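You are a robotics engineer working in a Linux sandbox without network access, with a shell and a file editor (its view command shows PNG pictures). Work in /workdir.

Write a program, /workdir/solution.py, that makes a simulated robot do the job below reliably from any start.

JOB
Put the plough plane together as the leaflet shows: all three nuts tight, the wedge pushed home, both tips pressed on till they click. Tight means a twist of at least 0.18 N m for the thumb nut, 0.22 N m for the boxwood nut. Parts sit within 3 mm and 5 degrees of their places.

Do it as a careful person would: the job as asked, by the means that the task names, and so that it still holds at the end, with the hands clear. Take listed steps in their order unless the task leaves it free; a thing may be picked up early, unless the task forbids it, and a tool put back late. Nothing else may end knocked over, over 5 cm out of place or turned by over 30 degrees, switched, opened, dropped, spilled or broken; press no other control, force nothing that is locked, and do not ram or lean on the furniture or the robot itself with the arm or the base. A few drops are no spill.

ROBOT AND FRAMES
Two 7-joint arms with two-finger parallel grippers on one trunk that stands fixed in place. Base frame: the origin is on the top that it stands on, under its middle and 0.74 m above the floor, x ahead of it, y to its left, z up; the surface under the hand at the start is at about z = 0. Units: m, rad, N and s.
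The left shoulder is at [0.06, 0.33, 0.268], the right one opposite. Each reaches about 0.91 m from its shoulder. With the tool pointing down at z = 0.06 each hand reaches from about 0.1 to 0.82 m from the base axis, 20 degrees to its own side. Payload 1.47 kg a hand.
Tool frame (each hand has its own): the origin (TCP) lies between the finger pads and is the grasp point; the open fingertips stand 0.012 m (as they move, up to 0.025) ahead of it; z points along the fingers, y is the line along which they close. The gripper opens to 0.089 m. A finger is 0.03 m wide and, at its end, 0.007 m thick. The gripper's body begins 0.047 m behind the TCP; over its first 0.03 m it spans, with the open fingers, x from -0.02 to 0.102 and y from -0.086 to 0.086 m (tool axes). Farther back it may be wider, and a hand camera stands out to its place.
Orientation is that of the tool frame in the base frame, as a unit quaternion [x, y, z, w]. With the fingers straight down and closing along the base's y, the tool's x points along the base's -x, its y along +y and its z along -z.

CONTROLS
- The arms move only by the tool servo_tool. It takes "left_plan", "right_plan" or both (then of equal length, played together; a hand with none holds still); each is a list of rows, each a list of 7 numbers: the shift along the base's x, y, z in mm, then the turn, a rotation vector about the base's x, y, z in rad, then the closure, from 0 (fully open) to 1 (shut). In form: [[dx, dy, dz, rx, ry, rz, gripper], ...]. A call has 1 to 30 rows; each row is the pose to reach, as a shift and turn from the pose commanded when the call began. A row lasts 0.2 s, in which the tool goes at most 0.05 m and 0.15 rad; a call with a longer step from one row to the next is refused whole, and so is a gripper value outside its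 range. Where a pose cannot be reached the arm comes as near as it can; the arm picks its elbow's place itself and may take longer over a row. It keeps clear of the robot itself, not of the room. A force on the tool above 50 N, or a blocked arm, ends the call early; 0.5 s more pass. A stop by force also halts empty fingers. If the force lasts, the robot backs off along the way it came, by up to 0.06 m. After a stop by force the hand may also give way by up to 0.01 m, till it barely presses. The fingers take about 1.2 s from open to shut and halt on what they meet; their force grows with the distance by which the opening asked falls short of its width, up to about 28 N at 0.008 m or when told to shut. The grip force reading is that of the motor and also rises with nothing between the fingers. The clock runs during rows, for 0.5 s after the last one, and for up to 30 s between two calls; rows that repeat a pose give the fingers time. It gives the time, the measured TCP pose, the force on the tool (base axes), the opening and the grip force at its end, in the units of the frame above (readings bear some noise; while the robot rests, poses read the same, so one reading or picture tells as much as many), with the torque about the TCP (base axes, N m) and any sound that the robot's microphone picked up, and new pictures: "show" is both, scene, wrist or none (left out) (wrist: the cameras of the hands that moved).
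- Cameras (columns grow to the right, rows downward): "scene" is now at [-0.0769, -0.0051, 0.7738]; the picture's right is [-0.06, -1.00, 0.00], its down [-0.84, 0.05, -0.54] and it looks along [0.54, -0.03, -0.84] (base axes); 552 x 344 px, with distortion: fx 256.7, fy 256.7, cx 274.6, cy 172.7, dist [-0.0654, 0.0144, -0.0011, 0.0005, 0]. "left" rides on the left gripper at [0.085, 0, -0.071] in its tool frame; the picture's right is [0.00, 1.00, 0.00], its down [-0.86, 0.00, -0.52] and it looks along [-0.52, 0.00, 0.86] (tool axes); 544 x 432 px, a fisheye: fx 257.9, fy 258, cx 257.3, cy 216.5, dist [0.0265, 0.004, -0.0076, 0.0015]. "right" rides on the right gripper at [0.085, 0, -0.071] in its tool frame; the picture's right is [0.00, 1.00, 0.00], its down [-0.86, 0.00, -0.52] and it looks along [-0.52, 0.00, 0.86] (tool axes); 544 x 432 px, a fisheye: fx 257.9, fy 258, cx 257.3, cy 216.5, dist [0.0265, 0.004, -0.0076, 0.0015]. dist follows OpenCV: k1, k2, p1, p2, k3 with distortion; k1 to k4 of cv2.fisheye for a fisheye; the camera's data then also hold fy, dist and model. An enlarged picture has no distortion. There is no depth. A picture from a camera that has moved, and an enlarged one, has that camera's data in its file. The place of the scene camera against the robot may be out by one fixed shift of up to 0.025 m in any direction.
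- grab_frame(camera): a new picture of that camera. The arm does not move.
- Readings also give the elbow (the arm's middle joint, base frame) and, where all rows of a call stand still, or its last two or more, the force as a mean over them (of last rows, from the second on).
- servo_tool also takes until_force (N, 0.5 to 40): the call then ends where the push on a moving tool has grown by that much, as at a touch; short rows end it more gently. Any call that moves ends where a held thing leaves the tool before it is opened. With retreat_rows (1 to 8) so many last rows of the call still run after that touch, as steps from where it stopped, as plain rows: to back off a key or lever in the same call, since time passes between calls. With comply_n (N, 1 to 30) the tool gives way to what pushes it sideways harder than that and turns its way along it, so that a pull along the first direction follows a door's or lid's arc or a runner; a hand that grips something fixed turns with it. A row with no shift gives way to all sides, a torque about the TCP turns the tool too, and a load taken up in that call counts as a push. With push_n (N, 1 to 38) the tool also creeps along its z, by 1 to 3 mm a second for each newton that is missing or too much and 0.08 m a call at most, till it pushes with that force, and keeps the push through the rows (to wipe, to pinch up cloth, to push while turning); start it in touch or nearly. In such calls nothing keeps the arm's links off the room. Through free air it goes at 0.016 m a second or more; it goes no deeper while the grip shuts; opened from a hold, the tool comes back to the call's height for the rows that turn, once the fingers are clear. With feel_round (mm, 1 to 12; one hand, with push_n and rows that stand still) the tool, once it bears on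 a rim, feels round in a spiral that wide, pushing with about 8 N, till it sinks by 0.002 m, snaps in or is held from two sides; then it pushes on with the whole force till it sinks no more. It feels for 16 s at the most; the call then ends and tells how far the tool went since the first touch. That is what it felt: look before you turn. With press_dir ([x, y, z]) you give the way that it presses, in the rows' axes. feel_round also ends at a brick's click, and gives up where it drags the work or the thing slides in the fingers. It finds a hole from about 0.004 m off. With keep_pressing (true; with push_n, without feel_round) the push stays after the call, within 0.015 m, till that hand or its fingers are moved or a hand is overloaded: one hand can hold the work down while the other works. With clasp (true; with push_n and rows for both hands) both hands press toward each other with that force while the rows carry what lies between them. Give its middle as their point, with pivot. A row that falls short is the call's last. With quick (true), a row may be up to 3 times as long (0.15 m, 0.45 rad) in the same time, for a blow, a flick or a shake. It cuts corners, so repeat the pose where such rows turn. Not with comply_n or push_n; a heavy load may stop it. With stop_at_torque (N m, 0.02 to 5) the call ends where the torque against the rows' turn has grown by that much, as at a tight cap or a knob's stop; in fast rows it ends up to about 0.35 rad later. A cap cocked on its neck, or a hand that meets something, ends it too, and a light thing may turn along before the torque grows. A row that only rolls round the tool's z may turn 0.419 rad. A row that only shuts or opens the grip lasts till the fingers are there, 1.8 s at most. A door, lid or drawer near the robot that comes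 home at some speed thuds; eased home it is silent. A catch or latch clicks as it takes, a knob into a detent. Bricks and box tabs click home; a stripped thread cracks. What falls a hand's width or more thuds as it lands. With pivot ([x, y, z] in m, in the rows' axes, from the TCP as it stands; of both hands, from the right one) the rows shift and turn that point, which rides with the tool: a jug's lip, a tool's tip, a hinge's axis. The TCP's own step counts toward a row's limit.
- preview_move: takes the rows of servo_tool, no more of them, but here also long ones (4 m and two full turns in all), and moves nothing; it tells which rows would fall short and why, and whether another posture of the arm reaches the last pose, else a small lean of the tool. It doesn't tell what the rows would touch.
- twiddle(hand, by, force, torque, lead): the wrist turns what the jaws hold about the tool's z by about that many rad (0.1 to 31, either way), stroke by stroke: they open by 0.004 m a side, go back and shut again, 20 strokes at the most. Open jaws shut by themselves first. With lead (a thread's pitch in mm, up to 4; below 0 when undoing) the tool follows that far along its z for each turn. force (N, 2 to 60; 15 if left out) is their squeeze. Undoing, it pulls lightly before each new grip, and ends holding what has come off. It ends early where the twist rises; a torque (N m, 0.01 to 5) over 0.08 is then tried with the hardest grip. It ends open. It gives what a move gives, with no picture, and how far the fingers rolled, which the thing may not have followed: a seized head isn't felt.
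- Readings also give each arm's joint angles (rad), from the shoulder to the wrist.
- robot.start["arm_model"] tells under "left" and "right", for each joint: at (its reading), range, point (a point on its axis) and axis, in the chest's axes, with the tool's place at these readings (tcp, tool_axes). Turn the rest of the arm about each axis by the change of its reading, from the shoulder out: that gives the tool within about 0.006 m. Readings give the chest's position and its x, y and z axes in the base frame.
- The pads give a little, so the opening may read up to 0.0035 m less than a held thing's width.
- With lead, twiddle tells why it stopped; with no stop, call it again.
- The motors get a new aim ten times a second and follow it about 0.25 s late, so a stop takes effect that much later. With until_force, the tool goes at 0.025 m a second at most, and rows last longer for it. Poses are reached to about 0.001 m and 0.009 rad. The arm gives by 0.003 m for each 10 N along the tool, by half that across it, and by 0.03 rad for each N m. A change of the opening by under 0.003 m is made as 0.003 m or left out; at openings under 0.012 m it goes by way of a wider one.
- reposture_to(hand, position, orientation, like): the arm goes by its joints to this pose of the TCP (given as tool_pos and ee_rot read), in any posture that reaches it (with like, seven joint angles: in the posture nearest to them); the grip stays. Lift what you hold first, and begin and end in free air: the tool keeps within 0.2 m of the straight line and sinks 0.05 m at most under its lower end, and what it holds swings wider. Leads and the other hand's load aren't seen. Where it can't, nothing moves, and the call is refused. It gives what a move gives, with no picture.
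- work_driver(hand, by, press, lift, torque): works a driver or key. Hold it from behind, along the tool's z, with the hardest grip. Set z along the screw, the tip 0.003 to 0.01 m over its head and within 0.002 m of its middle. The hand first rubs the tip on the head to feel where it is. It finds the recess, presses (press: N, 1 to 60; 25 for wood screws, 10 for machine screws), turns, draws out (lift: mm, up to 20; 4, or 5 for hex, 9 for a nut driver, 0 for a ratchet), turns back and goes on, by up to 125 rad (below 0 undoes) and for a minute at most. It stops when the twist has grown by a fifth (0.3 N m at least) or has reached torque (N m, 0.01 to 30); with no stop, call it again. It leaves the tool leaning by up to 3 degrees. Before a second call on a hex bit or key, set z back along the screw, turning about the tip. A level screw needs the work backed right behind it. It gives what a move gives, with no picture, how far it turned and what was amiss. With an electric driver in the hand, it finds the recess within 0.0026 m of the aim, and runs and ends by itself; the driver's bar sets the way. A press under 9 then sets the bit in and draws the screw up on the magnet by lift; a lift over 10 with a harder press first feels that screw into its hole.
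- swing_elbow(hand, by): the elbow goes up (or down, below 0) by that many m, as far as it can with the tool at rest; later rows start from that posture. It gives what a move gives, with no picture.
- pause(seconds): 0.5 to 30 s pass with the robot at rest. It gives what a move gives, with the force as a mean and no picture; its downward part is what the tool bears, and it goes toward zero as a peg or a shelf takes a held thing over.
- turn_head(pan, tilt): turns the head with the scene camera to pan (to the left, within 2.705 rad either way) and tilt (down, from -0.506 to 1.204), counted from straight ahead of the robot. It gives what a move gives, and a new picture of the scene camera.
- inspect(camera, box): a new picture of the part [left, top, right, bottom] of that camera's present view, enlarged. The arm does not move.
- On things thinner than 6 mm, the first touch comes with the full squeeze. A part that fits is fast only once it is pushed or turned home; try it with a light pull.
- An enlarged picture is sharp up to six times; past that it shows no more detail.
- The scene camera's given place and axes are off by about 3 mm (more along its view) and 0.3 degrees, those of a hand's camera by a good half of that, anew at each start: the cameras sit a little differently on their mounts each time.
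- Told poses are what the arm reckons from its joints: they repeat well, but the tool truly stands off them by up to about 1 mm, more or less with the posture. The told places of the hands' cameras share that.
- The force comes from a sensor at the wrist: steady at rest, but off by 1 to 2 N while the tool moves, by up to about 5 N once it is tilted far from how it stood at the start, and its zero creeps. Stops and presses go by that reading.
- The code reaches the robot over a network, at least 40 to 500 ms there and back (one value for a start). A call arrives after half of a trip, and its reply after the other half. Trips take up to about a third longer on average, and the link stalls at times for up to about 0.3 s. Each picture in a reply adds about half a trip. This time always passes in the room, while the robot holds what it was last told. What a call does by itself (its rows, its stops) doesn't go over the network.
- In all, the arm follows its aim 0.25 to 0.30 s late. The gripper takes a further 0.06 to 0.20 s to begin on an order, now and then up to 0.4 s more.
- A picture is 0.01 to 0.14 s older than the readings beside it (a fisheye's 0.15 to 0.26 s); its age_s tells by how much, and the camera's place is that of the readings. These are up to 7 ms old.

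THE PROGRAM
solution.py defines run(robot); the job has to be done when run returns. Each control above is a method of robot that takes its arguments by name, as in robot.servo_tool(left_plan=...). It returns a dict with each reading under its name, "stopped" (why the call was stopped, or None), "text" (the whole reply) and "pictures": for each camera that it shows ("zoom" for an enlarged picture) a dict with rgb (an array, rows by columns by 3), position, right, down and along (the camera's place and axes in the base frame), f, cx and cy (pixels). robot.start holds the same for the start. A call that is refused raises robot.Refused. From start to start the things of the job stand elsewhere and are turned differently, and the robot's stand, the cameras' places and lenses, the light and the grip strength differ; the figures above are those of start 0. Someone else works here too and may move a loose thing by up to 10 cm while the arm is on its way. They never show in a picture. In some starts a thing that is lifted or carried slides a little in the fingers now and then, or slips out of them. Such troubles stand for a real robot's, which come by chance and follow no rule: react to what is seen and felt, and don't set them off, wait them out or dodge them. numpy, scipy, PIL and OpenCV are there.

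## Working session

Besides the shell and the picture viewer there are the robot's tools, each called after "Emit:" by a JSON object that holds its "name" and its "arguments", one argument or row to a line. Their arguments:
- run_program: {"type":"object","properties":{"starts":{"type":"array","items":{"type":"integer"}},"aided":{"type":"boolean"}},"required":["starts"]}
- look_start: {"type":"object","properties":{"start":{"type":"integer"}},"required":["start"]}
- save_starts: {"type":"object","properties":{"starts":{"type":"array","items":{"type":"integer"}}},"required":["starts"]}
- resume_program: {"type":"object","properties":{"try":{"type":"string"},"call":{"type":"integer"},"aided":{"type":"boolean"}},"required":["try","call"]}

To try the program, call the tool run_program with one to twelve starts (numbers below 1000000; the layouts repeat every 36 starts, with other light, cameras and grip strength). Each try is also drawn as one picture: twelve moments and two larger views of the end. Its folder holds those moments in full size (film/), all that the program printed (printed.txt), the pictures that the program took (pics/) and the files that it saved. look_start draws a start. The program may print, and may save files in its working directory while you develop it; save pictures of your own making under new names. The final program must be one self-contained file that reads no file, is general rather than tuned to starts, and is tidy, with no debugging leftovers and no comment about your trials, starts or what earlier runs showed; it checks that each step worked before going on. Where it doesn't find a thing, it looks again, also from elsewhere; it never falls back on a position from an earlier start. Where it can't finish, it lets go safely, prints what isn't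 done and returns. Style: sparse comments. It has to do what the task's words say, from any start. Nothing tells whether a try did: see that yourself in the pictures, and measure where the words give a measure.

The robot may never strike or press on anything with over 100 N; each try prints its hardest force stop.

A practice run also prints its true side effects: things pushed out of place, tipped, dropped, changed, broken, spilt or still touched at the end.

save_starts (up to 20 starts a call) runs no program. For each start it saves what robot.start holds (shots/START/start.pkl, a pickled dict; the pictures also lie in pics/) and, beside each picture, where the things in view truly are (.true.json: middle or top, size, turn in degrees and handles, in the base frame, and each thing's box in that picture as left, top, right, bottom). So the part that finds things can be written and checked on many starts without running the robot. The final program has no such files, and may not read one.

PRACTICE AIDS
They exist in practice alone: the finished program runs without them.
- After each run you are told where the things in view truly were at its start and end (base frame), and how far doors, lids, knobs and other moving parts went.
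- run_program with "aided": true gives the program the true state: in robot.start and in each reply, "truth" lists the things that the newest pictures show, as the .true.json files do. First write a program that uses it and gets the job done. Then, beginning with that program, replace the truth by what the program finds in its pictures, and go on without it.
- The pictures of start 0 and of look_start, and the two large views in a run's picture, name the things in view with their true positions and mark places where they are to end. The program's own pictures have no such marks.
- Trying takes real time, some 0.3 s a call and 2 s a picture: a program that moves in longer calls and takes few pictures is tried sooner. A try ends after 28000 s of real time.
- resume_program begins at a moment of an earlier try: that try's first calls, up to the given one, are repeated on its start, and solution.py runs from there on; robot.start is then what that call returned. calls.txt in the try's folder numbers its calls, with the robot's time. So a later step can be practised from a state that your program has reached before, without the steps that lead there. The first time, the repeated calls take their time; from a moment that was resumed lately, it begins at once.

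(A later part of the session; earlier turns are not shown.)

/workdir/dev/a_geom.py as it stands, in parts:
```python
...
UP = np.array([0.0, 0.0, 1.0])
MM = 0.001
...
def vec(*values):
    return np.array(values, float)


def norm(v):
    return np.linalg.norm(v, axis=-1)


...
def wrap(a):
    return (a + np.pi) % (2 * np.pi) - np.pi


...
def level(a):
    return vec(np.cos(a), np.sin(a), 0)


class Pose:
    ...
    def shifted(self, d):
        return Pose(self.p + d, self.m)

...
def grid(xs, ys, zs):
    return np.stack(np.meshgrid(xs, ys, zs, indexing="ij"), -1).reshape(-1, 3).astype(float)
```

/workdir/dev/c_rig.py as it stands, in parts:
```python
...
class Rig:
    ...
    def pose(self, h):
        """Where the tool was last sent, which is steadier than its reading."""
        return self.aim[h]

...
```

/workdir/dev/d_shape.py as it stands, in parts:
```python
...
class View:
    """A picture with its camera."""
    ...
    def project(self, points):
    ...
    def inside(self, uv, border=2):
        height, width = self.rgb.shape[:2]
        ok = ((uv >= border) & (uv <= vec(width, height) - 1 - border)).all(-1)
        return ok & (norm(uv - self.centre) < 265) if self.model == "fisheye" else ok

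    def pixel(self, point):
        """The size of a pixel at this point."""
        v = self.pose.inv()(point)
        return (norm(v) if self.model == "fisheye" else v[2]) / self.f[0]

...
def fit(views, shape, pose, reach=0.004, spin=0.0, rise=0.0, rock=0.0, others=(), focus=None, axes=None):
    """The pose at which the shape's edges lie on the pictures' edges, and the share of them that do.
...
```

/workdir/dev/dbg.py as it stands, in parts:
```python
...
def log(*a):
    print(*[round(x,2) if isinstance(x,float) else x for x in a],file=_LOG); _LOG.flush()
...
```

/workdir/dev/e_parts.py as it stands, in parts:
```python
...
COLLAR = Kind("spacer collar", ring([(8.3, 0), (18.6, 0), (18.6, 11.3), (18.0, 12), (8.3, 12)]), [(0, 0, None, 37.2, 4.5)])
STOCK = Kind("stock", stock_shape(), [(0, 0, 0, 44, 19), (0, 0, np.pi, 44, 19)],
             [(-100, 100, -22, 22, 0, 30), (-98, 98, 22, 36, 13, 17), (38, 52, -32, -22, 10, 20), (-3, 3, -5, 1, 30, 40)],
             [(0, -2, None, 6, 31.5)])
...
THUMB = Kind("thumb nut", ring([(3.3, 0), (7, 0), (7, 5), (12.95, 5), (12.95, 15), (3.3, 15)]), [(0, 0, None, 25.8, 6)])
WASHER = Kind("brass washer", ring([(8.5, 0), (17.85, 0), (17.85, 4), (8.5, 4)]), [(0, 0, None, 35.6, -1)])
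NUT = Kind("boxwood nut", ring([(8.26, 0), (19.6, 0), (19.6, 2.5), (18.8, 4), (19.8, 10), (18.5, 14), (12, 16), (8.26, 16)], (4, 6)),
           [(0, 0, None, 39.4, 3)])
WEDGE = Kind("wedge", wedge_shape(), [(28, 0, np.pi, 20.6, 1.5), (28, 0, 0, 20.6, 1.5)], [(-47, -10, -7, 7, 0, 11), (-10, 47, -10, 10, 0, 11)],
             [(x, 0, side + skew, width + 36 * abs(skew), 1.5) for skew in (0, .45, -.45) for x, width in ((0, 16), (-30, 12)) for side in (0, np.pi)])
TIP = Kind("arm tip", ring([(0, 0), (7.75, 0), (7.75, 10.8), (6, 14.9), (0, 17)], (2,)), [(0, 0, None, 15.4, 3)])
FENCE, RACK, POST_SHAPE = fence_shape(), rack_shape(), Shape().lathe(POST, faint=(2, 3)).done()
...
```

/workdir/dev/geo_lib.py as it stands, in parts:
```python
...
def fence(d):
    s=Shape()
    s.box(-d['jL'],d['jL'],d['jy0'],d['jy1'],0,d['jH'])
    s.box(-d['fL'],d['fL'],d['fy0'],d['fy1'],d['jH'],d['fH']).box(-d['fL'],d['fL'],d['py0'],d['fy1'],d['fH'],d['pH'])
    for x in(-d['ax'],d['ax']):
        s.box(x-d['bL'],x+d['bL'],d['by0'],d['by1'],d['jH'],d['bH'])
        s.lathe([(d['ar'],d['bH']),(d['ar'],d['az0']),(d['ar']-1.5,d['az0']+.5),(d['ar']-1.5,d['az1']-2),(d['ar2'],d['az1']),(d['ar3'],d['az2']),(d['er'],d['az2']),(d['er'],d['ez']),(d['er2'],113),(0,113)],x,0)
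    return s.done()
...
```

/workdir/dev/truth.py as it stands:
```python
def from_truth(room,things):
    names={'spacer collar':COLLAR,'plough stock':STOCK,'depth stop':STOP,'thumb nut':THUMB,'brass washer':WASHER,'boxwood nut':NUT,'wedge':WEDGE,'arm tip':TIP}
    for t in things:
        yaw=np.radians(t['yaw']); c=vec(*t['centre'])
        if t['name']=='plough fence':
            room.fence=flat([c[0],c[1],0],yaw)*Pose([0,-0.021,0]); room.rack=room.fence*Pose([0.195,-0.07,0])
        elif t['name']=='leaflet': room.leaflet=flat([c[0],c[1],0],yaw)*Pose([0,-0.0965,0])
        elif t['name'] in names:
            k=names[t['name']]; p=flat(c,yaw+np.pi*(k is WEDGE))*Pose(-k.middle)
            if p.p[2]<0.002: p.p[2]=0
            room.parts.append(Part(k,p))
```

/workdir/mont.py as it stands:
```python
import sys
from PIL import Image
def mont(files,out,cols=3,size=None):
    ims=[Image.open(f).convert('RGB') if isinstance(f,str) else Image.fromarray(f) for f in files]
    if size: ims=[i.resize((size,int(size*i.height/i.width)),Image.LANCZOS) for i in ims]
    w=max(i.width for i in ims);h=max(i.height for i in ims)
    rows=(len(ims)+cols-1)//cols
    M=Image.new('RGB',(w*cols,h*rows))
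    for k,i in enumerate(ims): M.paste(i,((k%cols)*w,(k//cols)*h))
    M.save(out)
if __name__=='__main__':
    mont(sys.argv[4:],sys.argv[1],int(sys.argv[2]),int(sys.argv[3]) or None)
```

Emit:
{"name": "run_program", "arguments": {
  "starts": [37,38,44,45,46,53,65,71,72,49,60,57],
  "aided": true
}}

```text
start 37: the program ran to its end; ended at 27 s after 20 calls; force stops 0; side effects: none; picture: runs/026_start37/film.png
truly, at the start (base frame, m): plough stock middle [0.301, 0.102, 0.02], turned 106.0 degrees; wedge middle [0.384, -0.094, 0.006], turned 62.0 degrees; depth stop middle [0.679, -0.074, 0.015], turned -129.0 degrees; spacer collar middle [0.554, -0.058, 0.006], turned 138.0 degrees; brass washer middle [0.695, -0.035, 0.019], turned 0.0 degrees; spacer collar middle [0.291, -0.198, 0.006], turned -130.0 degrees; brass washer middle [0.75, -0.035, 0.019], turned 0.0 degrees; thumb nut middle [0.569, 0.161, 0.008], turned -22.0 degrees; boxwood nut middle [0.82, 0.17, 0.008], turned 123.0 degrees; arm tip middle [0.729, -0.181, 0.009], turned -129.0 degrees; boxwood nut middle [0.642, 0.037, 0.008], turned 174.0 degrees; arm tip middle [0.505, 0.158, 0.009], turned 123.0 degrees; leaflet middle [0.422, 0.35, 0.133], turned 0.0 degrees; plough fence middle [0.5, 0.056, 0.061], turned 0.0 degrees
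truly, at the end (base frame, m): plough stock middle [0.301, 0.102, 0.02], turned 106.0 degrees; wedge middle [0.384, -0.094, 0.006], turned 62.0 degrees; depth stop middle [0.679, -0.074, 0.015], turned -129.0 degrees; spacer collar middle [0.554, -0.058, 0.006], turned 138.0 degrees; brass washer middle [0.695, -0.035, 0.019], turned 0.0 degrees; spacer collar middle [0.291, -0.198, 0.006], turned -130.0 degrees; brass washer middle [0.75, -0.035, 0.019], turned 0.0 degrees; thumb nut middle [0.569, 0.161, 0.008], turned -22.0 degrees; boxwood nut middle [0.82, 0.17, 0.008], turned 123.0 degrees; arm tip middle [0.729, -0.181, 0.009], turned -129.0 degrees; boxwood nut middle [0.642, 0.037, 0.008], turned 174.0 degrees; arm tip middle [0.505, 0.158, 0.009], turned 123.0 degrees; leaflet middle [0.422, 0.35, 0.133], turned 0.0 degrees; plough fence middle [0.5, 0.056, 0.061], turned 0.0 degrees
real 49.80015516281128 at 9994.532132387161

start 38: the program ran to its end; ended at 19 s after 19 calls; force stops 0; side effects: none; picture: runs/026_start38/film.png
truly, at the start (base frame, m): plough stock middle [0.781, -0.008, 0.02], turned -13.0 degrees; wedge middle [0.681, -0.192, 0.006], turned 99.0 degrees; depth stop middle [0.129, -0.128, 0.015], turned 158.0 degrees; spacer collar middle [0.498, -0.166, 0.006], turned -98.0 degrees; brass washer middle [0.205, 0.035, 0.019], turned -180.0 degrees; spacer collar middle [0.301, -0.134, 0.006], turned -168.0 degrees; brass washer middle [0.15, 0.035, 0.019], turned -180.0 degrees; thumb nut middle [0.14, -0.16, 0.008], turned 67.0 degrees; boxwood nut middle [0.121, 0.113, 0.008], turned 94.0 degrees; arm tip middle [0.266, -0.077, 0.009], turned -89.0 degrees; boxwood nut middle [0.112, 0.205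, 0.008], turned -116.0 degrees; arm tip middle [0.441, 0.02, 0.009], turned 44.0 degrees; leaflet middle [0.383, -0.343, 0.133], turned 176.0 degrees; plough fence middle [0.4, -0.056, 0.061], turned -180.0 degrees
truly, at the end (base frame, m): plough stock middle [0.781, -0.008, 0.02], turned -13.0 degrees; wedge middle [0.681, -0.192, 0.006], turned 99.0 degrees; depth stop middle [0.129, -0.128, 0.015], turned 158.0 degrees; spacer collar middle [0.498, -0.166, 0.006], turned -98.0 degrees; brass washer middle [0.205, 0.035, 0.019], turned -180.0 degrees; spacer collar middle [0.301, -0.134, 0.006], turned -168.0 degrees; brass washer middle [0.15, 0.035, 0.019], turned -180.0 degrees; thumb nut middle [0.14, -0.16, 0.008], turned 67.0 degrees; boxwood nut middle [0.121, 0.113, 0.008], turned 94.0 degrees; arm tip middle [0.266, -0.077, 0.009], turned -89.0 degrees; boxwood nut middle [0.112, 0.205, 0.008], turned -116.0 degrees; arm tip middle [0.441, 0.02, 0.009], turned 44.0 degrees; leaflet middle [0.383, -0.343, 0.133], turned 176.0 degrees; plough fence middle [0.4, -0.056, 0.061], turned -180.0 degrees
real 50.7931923866272 at 9963.951840400696

start 44: the program ran to its end; ended at 16 s after 19 calls; force stops 0; side effects: none; picture: runs/026_start44/film.png
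truly, at the start (base frame, m): plough stock middle [0.206, 0.157, 0.02], turned 151.0 degrees; wedge middle [0.507, -0.044, 0.006], turned -8.0 degrees; depth stop middle [0.698, 0.282, 0.014], turned -161.0 degrees; spacer collar middle [0.266, 0.007, 0.006], turned -114.0 degrees; brass washer middle [0.695, -0.035, 0.019], turned 0.0 degrees; spacer collar middle [0.237, -0.06, 0.006], turned 10.0 degrees; brass washer middle [0.75, -0.035, 0.019], turned 0.0 degrees; thumb nut middle [0.695, 0.116, 0.008], turned 117.0 degrees; boxwood nut middle [0.482, 0.189, 0.008], turned 90.0 degrees; arm tip middle [0.399, 0.196, 0.009], turned 165.0 degrees; boxwood nut middle [0.745, 0.272, 0.008], turned 95.0 degrees; arm tip middle [0.652, -0.137, 0.009], turned -143.0 degrees; leaflet middle [0.415, 0.362, 0.133], turned -3.0 degrees; plough fence middle [0.5, 0.056, 0.061], turned 0.0 degrees
truly, at the end (base frame, m): plough stock middle [0.206, 0.157, 0.02], turned 151.0 degrees; wedge middle [0.507, -0.044, 0.006], turned -8.0 degrees; depth stop middle [0.698, 0.282, 0.014], turned -161.0 degrees; spacer collar middle [0.266, 0.007, 0.006], turned -114.0 degrees; brass washer middle [0.695, -0.035, 0.019], turned 0.0 degrees; spacer collar middle [0.237, -0.06, 0.006], turned 10.0 degrees; brass washer middle [0.75, -0.035, 0.019], turned 0.0 degrees; thumb nut middle [0.695, 0.116, 0.008], turned 117.0 degrees; boxwood nut middle [0.482, 0.189, 0.008], turned 90.0 degrees; arm tip middle [0.399, 0.196, 0.009], turned 165.0 degrees; boxwood nut middle [0.745, 0.272, 0.008], turned 95.0 degrees; arm tip middle [0.652, -0.137, 0.009], turned -143.0 degrees; leaflet middle [0.415, 0.362, 0.133], turned -3.0 degrees; plough fence middle [0.5, 0.056, 0.061],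 turned 0.0 degrees
real 41.137584924697876 at 9997.564465522766

start 45: the program ran to its end; ended at 17 s after 20 calls; force stops 0; side effects: none; picture: runs/026_start45/film.png
truly, at the start (base frame, m): plough stock middle [0.559, 0.155, 0.02], turned -102.0 degrees; wedge middle [0.798, -0.15, 0.006], turned -158.0 degrees; depth stop middle [0.393, 0.121, 0.014], turned 8.0 degrees; spacer collar middle [0.665, 0.03, 0.006], turned 26.0 degrees; brass washer middle [0.305, 0.035, 0.019], turned -180.0 degrees; spacer collar middle [0.694, 0.149, 0.006], turned 65.0 degrees; brass washer middle [0.25, 0.035, 0.019], turned 180.0 degrees; thumb nut middle [0.048, -0.061, 0.008], turned 4.0 degrees; boxwood nut middle [0.429, 0.154, 0.008], turned 94.0 degrees; arm tip middle [0.307, -0.022, 0.009], turned -152.0 degrees; boxwood nut middle [0.312, -0.207, 0.008], turned -147.0 degrees; arm tip middle [0.363, 0.109, 0.009], turned 91.0 degrees; plough fence middle [0.5, -0.056, 0.061], turned 180.0 degrees; leaflet middle [0.55, -0.376, 0.133], turned -179.0 degrees
truly, at the end (base frame, m): plough stock middle [0.559, 0.155, 0.02], turned -102.0 degrees; wedge middle [0.798, -0.15, 0.006], turned -158.0 degrees; depth stop middle [0.393, 0.121, 0.014], turned 8.0 degrees; spacer collar middle [0.665, 0.03, 0.006], turned 26.0 degrees; brass washer middle [0.305, 0.035, 0.019], turned -180.0 degrees; spacer collar middle [0.694, 0.149, 0.006], turned 65.0 degrees; brass washer middle [0.25, 0.035, 0.019], turned 180.0 degrees; thumb nut middle [0.048, -0.061, 0.008], turned 4.0 degrees; boxwood nut middle [0.429, 0.154, 0.008], turned 94.0 degrees; arm tip middle [0.307, -0.022, 0.009], turned -152.0 degrees; boxwood nut middle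 [0.312, -0.207, 0.008], turned -147.0 degrees; arm tip middle [0.363, 0.109, 0.009], turned 91.0 degrees; leaflet middle [0.55, -0.376, 0.133], turned -179.0 degrees; plough fence middle [0.5, -0.056, 0.061], turned 180.0 degrees
real 38.63820743560791 at 8.955684185028076

start 46: the program ran to its end; ended at 16 s after 19 calls; force stops 0; side effects: none; picture: runs/026_start46/film.png
truly, at the start (base frame, m): plough stock middle [0.732, 0.12, 0.02], turned -17.0 degrees; wedge middle [0.597, -0.137, 0.006], turned -2.0 degrees; depth stop middle [0.34, 0.041, 0.017], turned -131.0 degrees; spacer collar middle [0.379, 0.02, 0.006], turned -171.0 degrees; brass washer middle [0.305, 0.035, 0.019], turned -180.0 degrees; spacer collar middle [0.53, 0.082, 0.006], turned -135.0 degrees; brass washer middle [0.25, 0.035, 0.019], turned -180.0 degrees; thumb nut middle [0.229, -0.15, 0.008], turned 89.0 degrees; boxwood nut middle [0.304, 0.167, 0.008], turned -83.0 degrees; arm tip middle [0.083, -0.149, 0.009], turned -133.0 degrees; boxwood nut middle [0.094, -0.001, 0.008], turned 104.0 degrees; arm tip middle [0.411, -0.21, 0.009], turned 157.0 degrees; leaflet middle [0.447, -0.351, 0.133], turned 178.0 degrees; plough fence middle [0.5, -0.056, 0.061], turned -180.0 degrees
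truly, at the end (base frame, m): plough stock middle [0.732, 0.12, 0.02], turned -17.0 degrees; wedge middle [0.597, -0.137, 0.006], turned -2.0 degrees; depth stop middle [0.34, 0.041, 0.017], turned -131.0 degrees; spacer collar middle [0.379, 0.02, 0.006], turned -171.0 degrees; brass washer middle [0.305, 0.035, 0.019], turned -180.0 degrees; spacer collar middle [0.53, 0.082, 0.006], turned -135.0 degrees; brass washer middle [0.25, 0.035, 0.019], turned -180.0 degrees; thumb nut middle [0.229, -0.15, 0.008], turned 89.0 degrees; boxwood nut middle [0.304, 0.167, 0.008], turned -83.0 degrees; arm tip middle [0.083, -0.149, 0.009], turned -133.0 degrees; boxwood nut middle [0.094, -0.001, 0.008], turned 104.0 degrees; arm tip middle [0.411, -0.21, 0.009], turned 157.0 degrees; leaflet middle [0.447, -0.351, 0.133], turned 178.0 degrees; plough fence middle [0.5, -0.056, 0.061], turned -180.0 degrees
real 36.39276170730591 at 8.73014211654663

start 53: the program ran to its end; ended at 24 s after 19 calls; force stops 0; side effects: none; picture: runs/026_start53/film.png
truly, at the start (base frame, m): plough stock middle [0.228, 0.185, 0.02], turned -95.0 degrees; wedge middle [0.491, 0.168, 0.006], turned 19.0 degrees; depth stop middle [0.797, -0.013, 0.026], turned -105.0 degrees; spacer collar middle [0.098, 0.008, 0.006], turned -149.0 degrees; brass washer middle [0.695, -0.035, 0.019], turned 0.0 degrees; spacer collar middle [0.32, 0.018, 0.006], turned -74.0 degrees; brass washer middle [0.75, -0.035, 0.019], turned 0.0 degrees; thumb nut middle [0.732, 0.157, 0.008], turned -23.0 degrees; boxwood nut middle [0.413, -0.091, 0.008], turned -174.0 degrees; arm tip middle [0.738, -0.093, 0.009], turned 162.0 degrees; boxwood nut middle [0.507, -0.056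, 0.008], turned 152.0 degrees; arm tip middle [0.57, -0.081, 0.009], turned -43.0 degrees; leaflet middle [0.499, 0.35, 0.133], turned 0.0 degrees; plough fence middle [0.5, 0.056, 0.061], turned 0.0 degrees
truly, at the end (base frame, m): plough stock middle [0.228, 0.185, 0.02], turned -95.0 degrees; wedge middle [0.491, 0.168, 0.006], turned 19.0 degrees; depth stop middle [0.797, -0.013, 0.026], turned -105.0 degrees; spacer collar middle [0.098, 0.008, 0.006], turned -149.0 degrees; brass washer middle [0.695, -0.035, 0.019], turned 0.0 degrees; spacer collar middle [0.32, 0.018, 0.006], turned -74.0 degrees; brass washer middle [0.75, -0.035, 0.019], turned 0.0 degrees; thumb nut middle [0.732, 0.157, 0.008], turned -23.0 degrees; boxwood nut middle [0.413, -0.091, 0.008], turned -174.0 degrees; arm tip middle [0.738, -0.093, 0.009], turned 162.0 degrees; boxwood nut middle [0.507, -0.056, 0.008], turned 152.0 degrees; arm tip middle [0.57, -0.081, 0.009], turned -43.0 degrees; leaflet middle [0.499, 0.35, 0.133], turned 0.0 degrees; plough fence middle [0.5, 0.056, 0.061], turned 0.0 degrees
real 50.86897039413452 at 9911.627923488617

start 65: the program ran to its end; ended at 18 s after 19 calls; force stops 0; side effects: none; picture: runs/026_start65/film.png
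truly, at the start (base frame, m): plough stock middle [0.749, -0.078, 0.02], turned 32.0 degrees; wedge middle [0.49, -0.198, 0.006], turned -40.0 degrees; depth stop middle [0.436, 0.027, 0.021], turned -7.0 degrees; spacer collar middle [0.352, -0.15, 0.006], turned 61.0 degrees; brass washer middle [0.305, 0.035, 0.019], turned -180.0 degrees; spacer collar middle [0.425, 0.033, 0.006], turned 128.0 degrees; brass washer middle [0.25, 0.035, 0.019], turned -180.0 degrees; thumb nut middle [0.354, 0.123, 0.008], turned 30.0 degrees; boxwood nut middle [0.186, -0.228, 0.008], turned 85.0 degrees; arm tip middle [0.432, 0.148, 0.009], turned 44.0 degrees; boxwood nut middle [0.271, -0.042, 0.008], turned -18.0 degrees; arm tip middle [0.404, -0.128, 0.009], turned 127.0 degrees; leaflet middle [0.491, -0.375, 0.133], turned 179.0 degrees; plough fence middle [0.5, -0.056, 0.061], turned -180.0 degrees
truly, at the end (base frame, m): plough stock middle [0.749, -0.078, 0.02], turned 32.0 degrees; wedge middle [0.49, -0.198, 0.006], turned -40.0 degrees; depth stop middle [0.436, 0.027, 0.021], turned -7.0 degrees; spacer collar middle [0.352, -0.15, 0.006], turned 61.0 degrees; brass washer middle [0.305, 0.035, 0.019], turned -180.0 degrees; spacer collar middle [0.425, 0.033, 0.006], turned 128.0 degrees; brass washer middle [0.25, 0.035, 0.019], turned -180.0 degrees; thumb nut middle [0.354, 0.123, 0.008], turned 30.0 degrees; boxwood nut middle [0.186, -0.228, 0.008], turned 85.0 degrees; arm tip middle [0.432, 0.148, 0.009], turned 44.0 degrees; boxwood nut middle [0.271, -0.042, 0.008], turned -18.0 degrees; arm tip middle [0.404, -0.128, 0.009], turned 127.0 degrees; leaflet middle [0.491, -0.375, 0.133], turned 179.0 degrees; plough fence middle [0.5, -0.056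, 0.061], turned -180.0 degrees
real 50.03957223892212 at 9949.180357933044

start 71: the program ran to its end; ended at 15 s after 20 calls; force stops 0; side effects: none; picture: runs/026_start71/film.png
truly, at the start (base frame, m): plough stock middle [0.356, -0.141, 0.02], turned 3.0 degrees; wedge middle [0.19, 0.138, 0.006], turned 44.0 degrees; depth stop middle [0.554, 0.209, 0.019], turned 17.0 degrees; spacer collar middle [0.57, -0.042, 0.006], turned -159.0 degrees; brass washer middle [0.695, -0.035, 0.019], turned 0.0 degrees; spacer collar middle [0.471, 0.227, 0.006], turned -106.0 degrees; brass washer middle [0.75, -0.035, 0.019], turned 0.0 degrees; thumb nut middle [0.567, 0.189, 0.008], turned -71.0 degrees; boxwood nut middle [0.777, 0.294, 0.008], turned -150.0 degrees; arm tip middle [0.439, -0.041, 0.009], turned -127.0 degrees; boxwood nut middle [0.635, 0.179, 0.008], turned -22.0 degrees; arm tip middle [0.499, 0.17, 0.009], turned -87.0 degrees; plough fence middle [0.5, 0.056, 0.061], turned 0.0 degrees; leaflet middle [0.436, 0.376, 0.133], turned 2.0 degrees
truly, at the end (base frame, m): plough stock middle [0.356, -0.141, 0.02], turned 3.0 degrees; wedge middle [0.19, 0.138, 0.006], turned 44.0 degrees; depth stop middle [0.554, 0.209, 0.019], turned 17.0 degrees; spacer collar middle [0.57, -0.042, 0.006], turned -159.0 degrees; brass washer middle [0.695, -0.035, 0.019], turned 0.0 degrees; spacer collar middle [0.471, 0.227, 0.006], turned -106.0 degrees; brass washer middle [0.75, -0.035, 0.019], turned 0.0 degrees; thumb nut middle [0.567, 0.189, 0.008], turned -71.0 degrees; boxwood nut middle [0.777, 0.294, 0.008], turned -150.0 degrees; arm tip middle [0.439, -0.041, 0.009], turned -127.0 degrees; boxwood nut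 middle [0.635, 0.179, 0.008], turned -22.0 degrees; arm tip middle [0.499, 0.17, 0.009], turned -87.0 degrees; leaflet middle [0.436, 0.376, 0.133], turned 2.0 degrees; plough fence middle [0.5, 0.056, 0.061], turned 0.0 degrees
real 44.38430666923523 at 9918.76809167862

start 72: the program ran to its end; ended at 18 s after 19 calls; force stops 0; side effects: none; picture: runs/026_start72/film.png
truly, at the start (base frame, m): plough stock middle [0.263, -0.154, 0.02], turned 114.0 degrees; wedge middle [0.143, 0.099, 0.006], turned 92.0 degrees; depth stop middle [0.709, 0.167, 0.009], turned -152.0 degrees; spacer collar middle [0.521, -0.037, 0.006], turned -166.0 degrees; brass washer middle [0.695, -0.035, 0.019], turned 0.0 degrees; spacer collar middle [0.48, -0.15, 0.006], turned -21.0 degrees; brass washer middle [0.75, -0.035, 0.019], turned 0.0 degrees; thumb nut middle [0.793, -0.181, 0.008], turned 29.0 degrees; boxwood nut middle [0.631, -0.142, 0.008], turned 112.0 degrees; arm tip middle [0.605, 0.191, 0.009], turned 164.0 degrees; boxwood nut middle [0.67, 0.168, 0.008], turned 92.0 degrees; leaflet middle [0.596, 0.364, 0.133], turned 3.0 degrees; plough fence middle [0.5, 0.056, 0.061], turned 0.0 degrees
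truly, at the end (base frame, m): plough stock middle [0.263, -0.154, 0.02], turned 114.0 degrees; wedge middle [0.143, 0.099, 0.006], turned 92.0 degrees; depth stop middle [0.709, 0.167, 0.009], turned -152.0 degrees; spacer collar middle [0.521, -0.037, 0.006], turned -166.0 degrees; brass washer middle [0.695, -0.035, 0.019], turned 0.0 degrees; spacer collar middle [0.48, -0.15, 0.006], turned -21.0 degrees; brass washer middle [0.75, -0.035, 0.019], turned 0.0 degrees; thumb nut middle [0.793, -0.181, 0.008], turned 29.0 degrees; boxwood nut middle [0.631, -0.142, 0.008], turned 112.0 degrees; arm tip middle [0.605, 0.191, 0.009], turned 164.0 degrees; boxwood nut middle [0.67, 0.168, 0.008], turned 92.0 degrees; arm tip middle [0.63, 0.105, 0.009], turned 80.0 degrees; leaflet middle [0.596, 0.364, 0.133], turned 3.0 degrees; plough fence middle [0.5, 0.056, 0.061], turned 0.0 degrees
real 46.881380558013916 at 9918.850674152374

start 49: the program ran to its end; ended at 17 s after 19 calls; force stops 0; side effects: none; picture: runs/026_start49/film.png
truly, at the start (base frame, m): plough stock middle [0.729, 0.215, 0.02], turned 37.0 degrees; wedge middle [0.787, -0.035, 0.006], turned -179.0 degrees; depth stop middle [0.504, 0.068, 0.009], turned 10.0 degrees; spacer collar middle [0.663, -0.214, 0.006], turned 109.0 degrees; brass washer middle [0.355, 0.035, 0.019], turned -180.0 degrees; spacer collar middle [0.571, 0.042, 0.006], turned 125.0 degrees; brass washer middle [0.3, 0.035, 0.019], turned 180.0 degrees; thumb nut middle [0.348, -0.212, 0.008], turned 159.0 degrees; boxwood nut middle [0.53, 0.136, 0.008], turned -159.0 degrees; arm tip middle [0.395, -0.075, 0.009], turned 163.0 degrees; boxwood nut middle [0.341, -0.034, 0.008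], turned 179.0 degrees; arm tip middle [0.524, -0.215, 0.009], turned 43.0 degrees; leaflet middle [0.465, -0.356, 0.133], turned -179.0 degrees; plough fence middle [0.55, -0.056, 0.061], turned 180.0 degrees
truly, at the end (base frame, m): plough stock middle [0.729, 0.215, 0.02], turned 37.0 degrees; wedge middle [0.787, -0.035, 0.006], turned -179.0 degrees; depth stop middle [0.504, 0.068, 0.009], turned 10.0 degrees; spacer collar middle [0.663, -0.214, 0.006], turned 109.0 degrees; brass washer middle [0.355, 0.035, 0.019], turned -180.0 degrees; spacer collar middle [0.571, 0.042, 0.006], turned 125.0 degrees; brass washer middle [0.3, 0.035, 0.019], turned 180.0 degrees; thumb nut middle [0.348, -0.212, 0.008], turned 159.0 degrees; boxwood nut middle [0.53, 0.136, 0.008], turned -159.0 degrees; arm tip middle [0.395, -0.075, 0.009], turned 163.0 degrees; boxwood nut middle [0.341, -0.034, 0.008], turned 179.0 degrees; arm tip middle [0.524, -0.215, 0.009], turned 43.0 degrees; leaflet middle [0.465, -0.356, 0.133], turned -179.0 degrees; plough fence middle [0.55, -0.056, 0.061], turned 180.0 degrees
real 47.99295377731323 at 9963.523566007614

start 60: the program ran to its end; ended at 14 s after 18 calls; force stops 0; side effects: none; picture: runs/026_start60/film.png
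truly, at the start (base frame, m): plough stock middle [0.471, 0.409, 0.02], turned 54.0 degrees; wedge middle [0.578, 0.314, 0.006], turned 178.0 degrees; depth stop middle [0.258, 0.247, 0.009], turned -64.0 degrees; spacer collar middle [0.531, 0.162, 0.006], turned -35.0 degrees; brass washer middle [0.191, 0.099, 0.019], turned -135.0 degrees; spacer collar middle [0.526, 0.079, 0.006], turned -61.0 degrees; brass washer middle [0.152, 0.06, 0.019], turned -135.0 degrees; thumb nut middle [0.28, -0.079, 0.008], turned 164.0 degrees; boxwood nut middle [0.034, 0.108, 0.008], turned -121.0 degrees; arm tip middle [0.216, 0.211, 0.009], turned -58.0 degrees; boxwood nut middle [0.312, 0.048, 0.008], turned 71.0 degrees; arm tip middle [0.289, 0.195, 0.009], turned -164.0 degrees; leaflet middle [0.591, -0.052, 0.133], turned -135.0 degrees; plough fence middle [0.393, 0.173, 0.061], turned -135.0 degrees
truly, at the end (base frame, m): plough stock middle [0.471, 0.409, 0.02], turned 54.0 degrees; wedge middle [0.578, 0.314, 0.006], turned 178.0 degrees; depth stop middle [0.258, 0.247, 0.009], turned -64.0 degrees; spacer collar middle [0.531, 0.162, 0.006], turned -35.0 degrees; brass washer middle [0.191, 0.099, 0.019], turned -135.0 degrees; spacer collar middle [0.526, 0.079, 0.006], turned -61.0 degrees; brass washer middle [0.152, 0.06, 0.019], turned -135.0 degrees; thumb nut middle [0.28, -0.079, 0.008], turned 164.0 degrees; boxwood nut middle [0.034, 0.108, 0.008], turned -121.0 degrees; arm tip middle [0.216, 0.211, 0.009], turned -58.0 degrees; boxwood nut middle [0.312, 0.048, 0.008], turned 71.0 degrees; arm tip middle [0.289, 0.195, 0.009], turned -164.0 degrees; leaflet middle [0.591, -0.052, 0.133], turned -135.0 degrees
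real 48.35926866531372 at 9952.521314620972

start 57: the program ran to its end; ended at 23 s after 19 calls; force stops 0; side effects: none; picture: runs/026_start57/film.png
truly, at the start (base frame, m): plough stock middle [0.743, -0.116, 0.02], turned 104.0 degrees; wedge middle [0.302, -0.204, 0.006], turned -131.0 degrees; depth stop middle [0.328, 0.026, 0.009], turned -37.0 degrees; spacer collar middle [0.556, 0.02, 0.006], turned -92.0 degrees; brass washer middle [0.205, 0.035, 0.019], turned -180.0 degrees; spacer collar middle [0.564, 0.243, 0.006], turned 158.0 degrees; brass washer middle [0.15, 0.035, 0.019], turned 180.0 degrees; thumb nut middle [0.21, -0.196, 0.008], turned -38.0 degrees; boxwood nut middle [0.223, -0.108, 0.008], turned 171.0 degrees; arm tip middle [0.246, -0.021, 0.009], turned 107.0 degrees; boxwood nut middle [0.051, 0.112, 0.008], turned -35.0 degrees; arm tip middle [0.155, -0.291, 0.009], turned 37.0 degrees; leaflet middle [0.467, -0.372, 0.133], turned -178.0 degrees; plough fence middle [0.4, -0.056, 0.061], turned 180.0 degrees
truly, at the end (base frame, m): plough stock middle [0.743, -0.116, 0.02], turned 104.0 degrees; wedge middle [0.302, -0.204, 0.006], turned -131.0 degrees; depth stop middle [0.328, 0.026, 0.009], turned -37.0 degrees; spacer collar middle [0.556, 0.02, 0.006], turned -92.0 degrees; brass washer middle [0.205, 0.035, 0.019], turned -180.0 degrees; spacer collar middle [0.564, 0.243, 0.006], turned 158.0 degrees; brass washer middle [0.15, 0.035, 0.019], turned 180.0 degrees; thumb nut middle [0.21, -0.196, 0.008], turned -38.0 degrees; boxwood nut middle [0.223, -0.108, 0.008], turned 171.0 degrees; arm tip middle [0.246, -0.021, 0.009], turned 107.0 degrees; boxwood nut middle [0.051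, 0.112, 0.008], turned -35.0 degrees; arm tip middle [0.155, -0.291, 0.009], turned 37.0 degrees; leaflet middle [0.467, -0.372, 0.133], turned -178.0 degrees; plough fence middle [0.4, -0.056, 0.061], turned 180.0 degrees
real 51.24577045440674 at 9916.321063756943
```

```bash
cd /workdir && cat > /tmp/s2.py <<'E'
exec(open('/workdir/dev/lib.py').read())
ims=[]
for s in (37,45):
    d=pickle.load(open(f'/workdir/runs/026_start{s}/survey.pkl','rb'))
    ims+=[cv2.imdecode(p['rgb'],1) for p in d['sets'][-1][3]]
mont(ims,'/tmp/m.png',4,450)
mont([pickle.load(open(f,'rb'))['parked']['rgb'] for f in sorted(glob.glob('/workdir/runs/026_*/survey.pkl'))],'/tmp/m2.png',4,450)
E
python3 /tmp/s2.py
```

```text
(no output)
```

View /tmp/m.png

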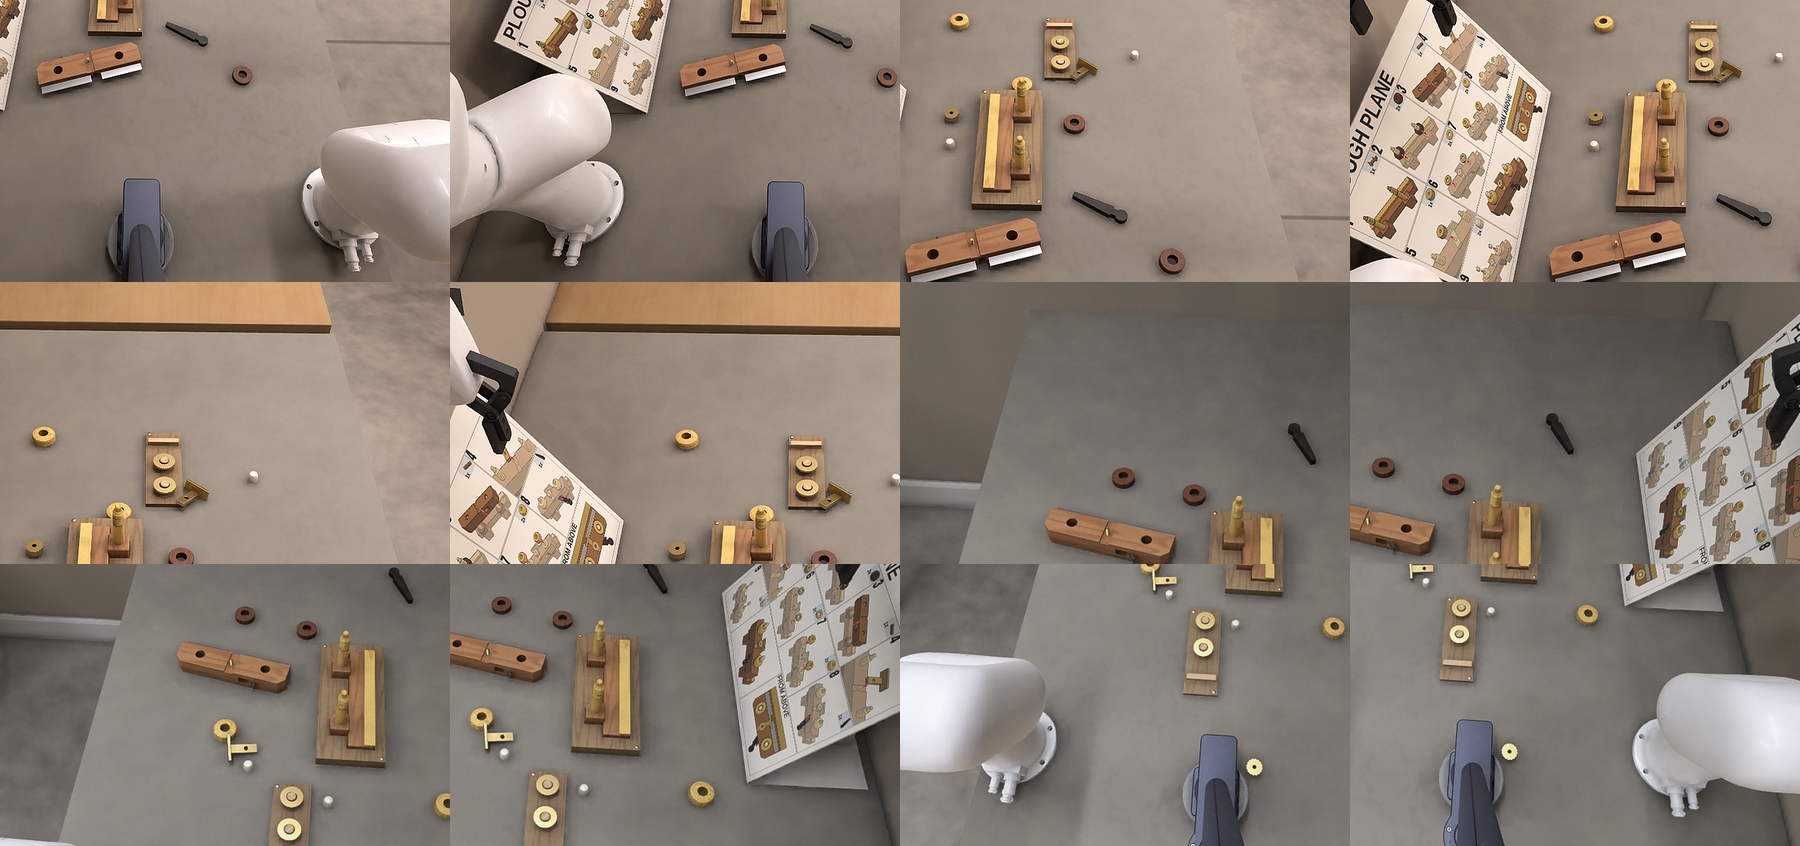

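View /tmp/m2.png

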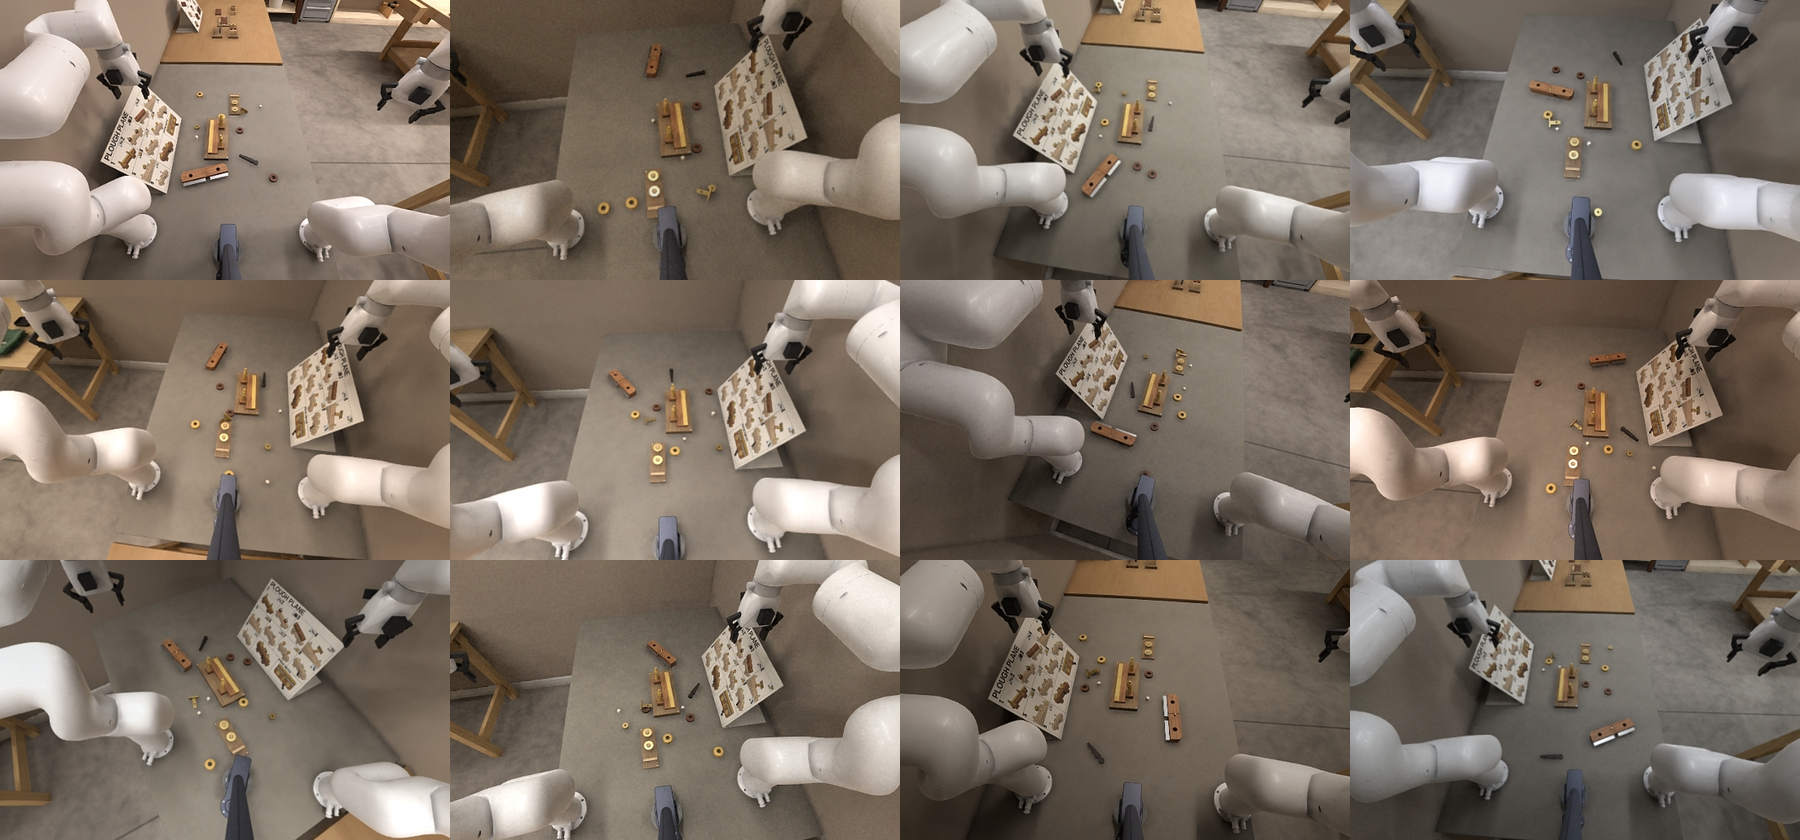

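```bash
cd /workdir && cat > dev/data.py <<'E'
exec(open('/workdir/dev/truth.py').read())
class R0:
    def __init__(s): s.parts=[]; s.fence=s.rack=s.leaflet=None
def dec(p): return dict(p,rgb=cv2.imdecode(p['rgb'],1))
def truth_room(T):
    seen={}
    for t in T: seen[(t['name'],tuple(t['centre']))]=t
    r=R0(); from_truth(r,list(seen.values())); r.T=list(seen.values()); return r
def surveys(pat='026_*'):
    for f in sorted(glob.glob(f'/workdir/runs/{pat}/survey.pkl')):
        d=pickle.load(open(f,'rb')); d['n']=int(f.split('start')[1].split('/')[0]); d['room']=truth_room(d['truth']); yield d
E
cat > /tmp/s3.py <<'E'
exec(open('/workdir/dev/lib.py').read()); exec(open('/workdir/dev/data.py').read())
TOP={COLLAR:(13,12),NUT:(14,15),THUMB:(9,15),WASHER:(13,4),TIP:(4,15)}
def spots(k):
    if k in TOP: r,z=TOP[k]; return np.array([level(a)*r+UP*z for a in np.arange(12)*np.pi/6])*MM
    if k is STOCK: return grid([-85,-35,-20,20,35,85],[-10,10],[30])*MM
    if k is WEDGE: return grid([-30,-15,0,15,35],[-2,2],[11])*MM
    return np.vstack([grid([-3,3],[-12,10,18],[5.7]),grid([-15,-5,5,15],[28.3],[18])])*MM
out={}
for d in surveys():
    r=d['room']
    for tag,cam,st,pics in d['sets']:
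        if tag=='start': continue
        V=[View(dec(p)) for p in pics]
        if not V: continue
        po,s=fit(V,FENCE,r.fence,0.03 if cam=='scene' else 0.006,0.02,rise=0.01 if cam=='scene' else 0)
        print(d['n'],tag,cam,(po.p-r.fence.p)/MM,round(np.degrees(wrap(po.yaw-r.fence.yaw)),2),round(s,2),V[0].rgb.shape,round(V[0].pixel(r.fence.p)/MM,2))
        for v in V: v.pose=v.pose.shifted(r.fence.p-po.p)
        for p in r.parts:
            v=min(V,key=lambda v:norm(v.project(p.middle)-vec(*v.rgb.shape[1::-1])/2))
            if not v.inside(v.project(p.middle),20): continue
            q,s=fit([v],p.kind.shape,p.pose,0.005,0 if p.kind.round else 0.05,others=[(FENCE,r.fence)])
            if s<0.4: out.setdefault(p.kind.name+' low',[]).append((d['n'],cam,round(s,2))); continue
            def col(P):
                uv=v.project(P); uv=uv[v.inside(uv)]; return np.median(np.log(v.rgb[np.int32(uv[:,1]+.5),np.int32(uv[:,0]+.5)]+8.0),0)
            c=col(q(spots(p.kind)))-col(np.array([p.middle*[1,1,0]+level(a)*(p.kind.radius+k) for a in np.arange(24)*np.pi/12 for k in (.02,.035)]))
            out.setdefault(p.kind.name,[]).append((c[0]-c[1],c[1]-c[2],c.mean(),s,norm((q.p-p.pose.p))/MM))
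for k,a in out.items():
    if 'low' in k: print(k,a)
    else: print(k,len(a)); print(np.percentile(a,[0,10,50,90,100],axis=0).T)
E
python3 /tmp/s3.py
```

```text
37 fence left [ 0.26 -1.04 -0.  ] -0.19 0.65 (544, 544, 3) 0.98
37 fence right [ 0.69 -3.44 -0.  ] 0.18 0.72 (544, 544, 3) 1.13
37 parked scene [ 14.28 -11.35 -15.31] -0.19 0.77 (347, 552, 3) 1.8
38 fence left [-2.51  0.03  0.  ] 0.2 0.81 (544, 544, 3) 1.52
38 fence right [ 1.26 -1.75 -0.  ] 0.19 0.77 (544, 544, 3) 1.7
38 parked scene [ 7.47 -3.4  -7.78] 0.15 0.79 (347, 552, 3) 1.24
44 fence left [-1.34  1.75 -0.  ] -0.08 0.66 (544, 544, 3) 0.98
44 fence right [ 2.65 -2.66 -0.  ] 0.12 0.85 (544, 544, 3) 0.9
44 parked scene [  1.85 -12.46 -13.53] 0.05 0.82 (347, 552, 3) 1.75
45 fence left [-2.15  3.04 -0.  ] 0.14 0.72 (544, 544, 3) 1.8
45 fence right [-0.96 -2.84 -0.  ] 0.19 0.76 (544, 544, 3) 1.32
45 parked scene [ 1.41 -2.75 -5.16] 0.36 0.81 (347, 552, 3) 1.23
46 fence left [-3.05 -0.33 -0.  ] -0.18 0.75 (544, 544, 3) 2.06
46 fence right [ 0.82  3.01 -0.  ] 0.21 0.75 (544, 544, 3) 1.29
46 parked scene [ 17.25   9.06 -13.13] 0.13 0.81 (347, 552, 3) 1.21
49 fence left [-3.3   0.76 -0.  ] 0.1 0.78 (544, 544, 3) 1.34
49 fence right [-3.7 -0.4 -0. ] 0.02 0.7 (544, 544, 3) 2.08
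49 parked scene [ -5.06   9.27 -13.72] -0.02 0.8 (347, 552, 3) 1.2
53 fence left [ 0.93 -0.16 -0.  ] -0.06 0.71 (544, 544, 3) 0.9
53 fence right [-0.48 -1.99 -0.  ] -0.26 0.77 (544, 544, 3) 0.93
53 parked scene [  5.31 -15.9  -11.31] 0.08 0.84 (347, 552, 3) 1.77
57 fence left [-1.9   0.22  0.  ] 0.05 0.81 (544, 544, 3) 1.82
57 fence right [-2.54 -2.41 -0.  ] -0.22 0.77 (544, 544, 3) 2.44
57 parked scene [ -7.17  -9.92 -17.2 ] 0.29 0.82 (347, 552, 3) 1.21
60 fence left [ 0.23  5.14 -0.  ] -0.04 0.63 (544, 544, 3) 1.47
60 fence right [-0.95 -3.81 -0.  ] -0.19 0.81 (544, 544, 3) 1.53
60 parked scene [-11.07  -3.95  -9.27] 0.02 0.82 (347, 552, 3) 1.31
65 fence left [ 0.19 -1.9  -0.  ] -0.52 0.62 (544, 544, 3) 2.11
65 fence right [ 0.49 -2.15 -0.  ] -0.06 0.75 (544, 544, 3) 1.29
65 parked scene [ -5.65   0.44 -14.11] 0.17 0.83 (347, 552, 3) 1.22
71 fence left [ 0.51  1.02 -0.  ] -0.28 0.73 (544, 544, 3) 0.88
71 fence right [-2.12 -0.01 -0.  ] 0.01 0.74 (544, 544, 3) 0.96
71 parked scene [ 12.41  -4.56 -20.16] -0.09 0.86 (347, 552, 3) 1.78
72 fence left [ 1.26 -0.32 -0.  ] -0.18 0.62 (544, 544, 3) 0.99
72 fence right [ 0.13  0.2  -0.  ] -0.16 0.79 (544, 544, 3) 0.94
72 parked scene [ -6.3    6.25 -18.51] -0.04 0.81 (347, 552, 3) 1.75
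wedge 27
[[-0.06 -0.01  0.04  0.08  0.08]
 [-0.09 -0.06 -0.03  0.    0.02]
 [-0.93 -0.9  -0.79 -0.54 -0.43]
 [ 0.69  0.74  0.82  0.87  0.9 ]
 [ 0.21  0.42  1.27  2.02  2.3 ]]
depth stop low [(37, 'left', np.float64(0.25)), (38, 'right', np.float64(0.34)), (71, 'right', np.float64(0.34)), (72, 'right', np.float64(0.37))]
spacer collar 56
[[ 0.19  0.22  0.29  0.32  0.34]
 [ 0.01  0.07  0.14  0.2   0.23]
 [-0.48 -0.47 -0.41 -0.28 -0.21]
 [ 0.52  0.79  0.92  0.95  0.98]
 [ 0.2   0.48  0.95  1.96  5.4 ]]
brass washer low [(37, 'left', np.float64(0.21)), (37, 'left', np.float64(0.25)), (37, 'right', np.float64(0.13)), (37, 'right', np.float64(0.31)), (44, 'left', np.float64(0.17)), (44, 'left', np.float64(0.07)), (72, 'left', np.float64(0.09)), (72, 'left', np.float64(0.05))]
thumb nut 29
[[-0.12 -0.01  0.1   0.14  0.16]
 [ 0.04  0.23  0.34  0.39  0.41]
 [-0.4  -0.28  0.03  0.62  0.69]
 [ 0.56  0.8   0.9   0.97  1.  ]
 [ 0.21  0.49  1.1   2.45  5.13]]
boxwood nut 62
[[-0.09  0.1   0.12  0.14  0.14]
 [ 0.08  0.39  0.42  0.46  0.47]
 [ 0.13  0.18  0.23  0.26  0.45]
 [ 0.65  0.7   0.8   0.91  1.  ]
 [ 0.22  0.54  1.29  2.43  4.82]]
arm tip 68
[[-0.13 -0.09 -0.03 -0.01  0.01]
 [-0.12 -0.04 -0.01  0.01  0.02]
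 [ 0.14  0.49  0.56  0.62  0.69]
 [ 0.61  0.69  0.76  0.85  0.94]
 [ 0.04  0.47  1.03  2.2   3.63]]
depth stop 30
[[-0.04  0.05  0.09  0.15  0.21]
 [ 0.03  0.25  0.33  0.38  0.51]
 [-0.46 -0.31 -0.07  0.38  0.57]
 [ 0.44  0.56  0.75  0.89  0.93]
 [ 0.24  0.42  1.18  3.    4.39]]
stock 19
[[ 0.22  0.24  0.27  0.28  0.29]
 [ 0.19  0.22  0.27  0.28  0.3 ]
 [-0.11 -0.07 -0.04  0.02  0.04]
 [ 0.43  0.68  0.78  0.86  0.88]
 [ 0.34  0.7   1.81  4.26  7.83]]
brass washer 61
[[-0.18 -0.08  0.04  0.08  0.09]
 [-0.17  0.15  0.25  0.31  0.33]
 [-0.19 -0.08  0.31  0.62  0.79]
 [ 0.56  0.68  0.86  1.    1.  ]
 [ 0.04  0.37  1.16  2.25  3.53]]
thumb nut low [(44, 'right', np.float64(0.12)), (53, 'right', np.float64(0.03))]
spacer collar low [(45, 'left', np.float64(0.23))]
boxwood nut low [(46, 'scene', np.float64(0.27))]
arm tip low [(53, 'left', np.float64(0.0)), (72, 'right', np.float64(0.08))]
```

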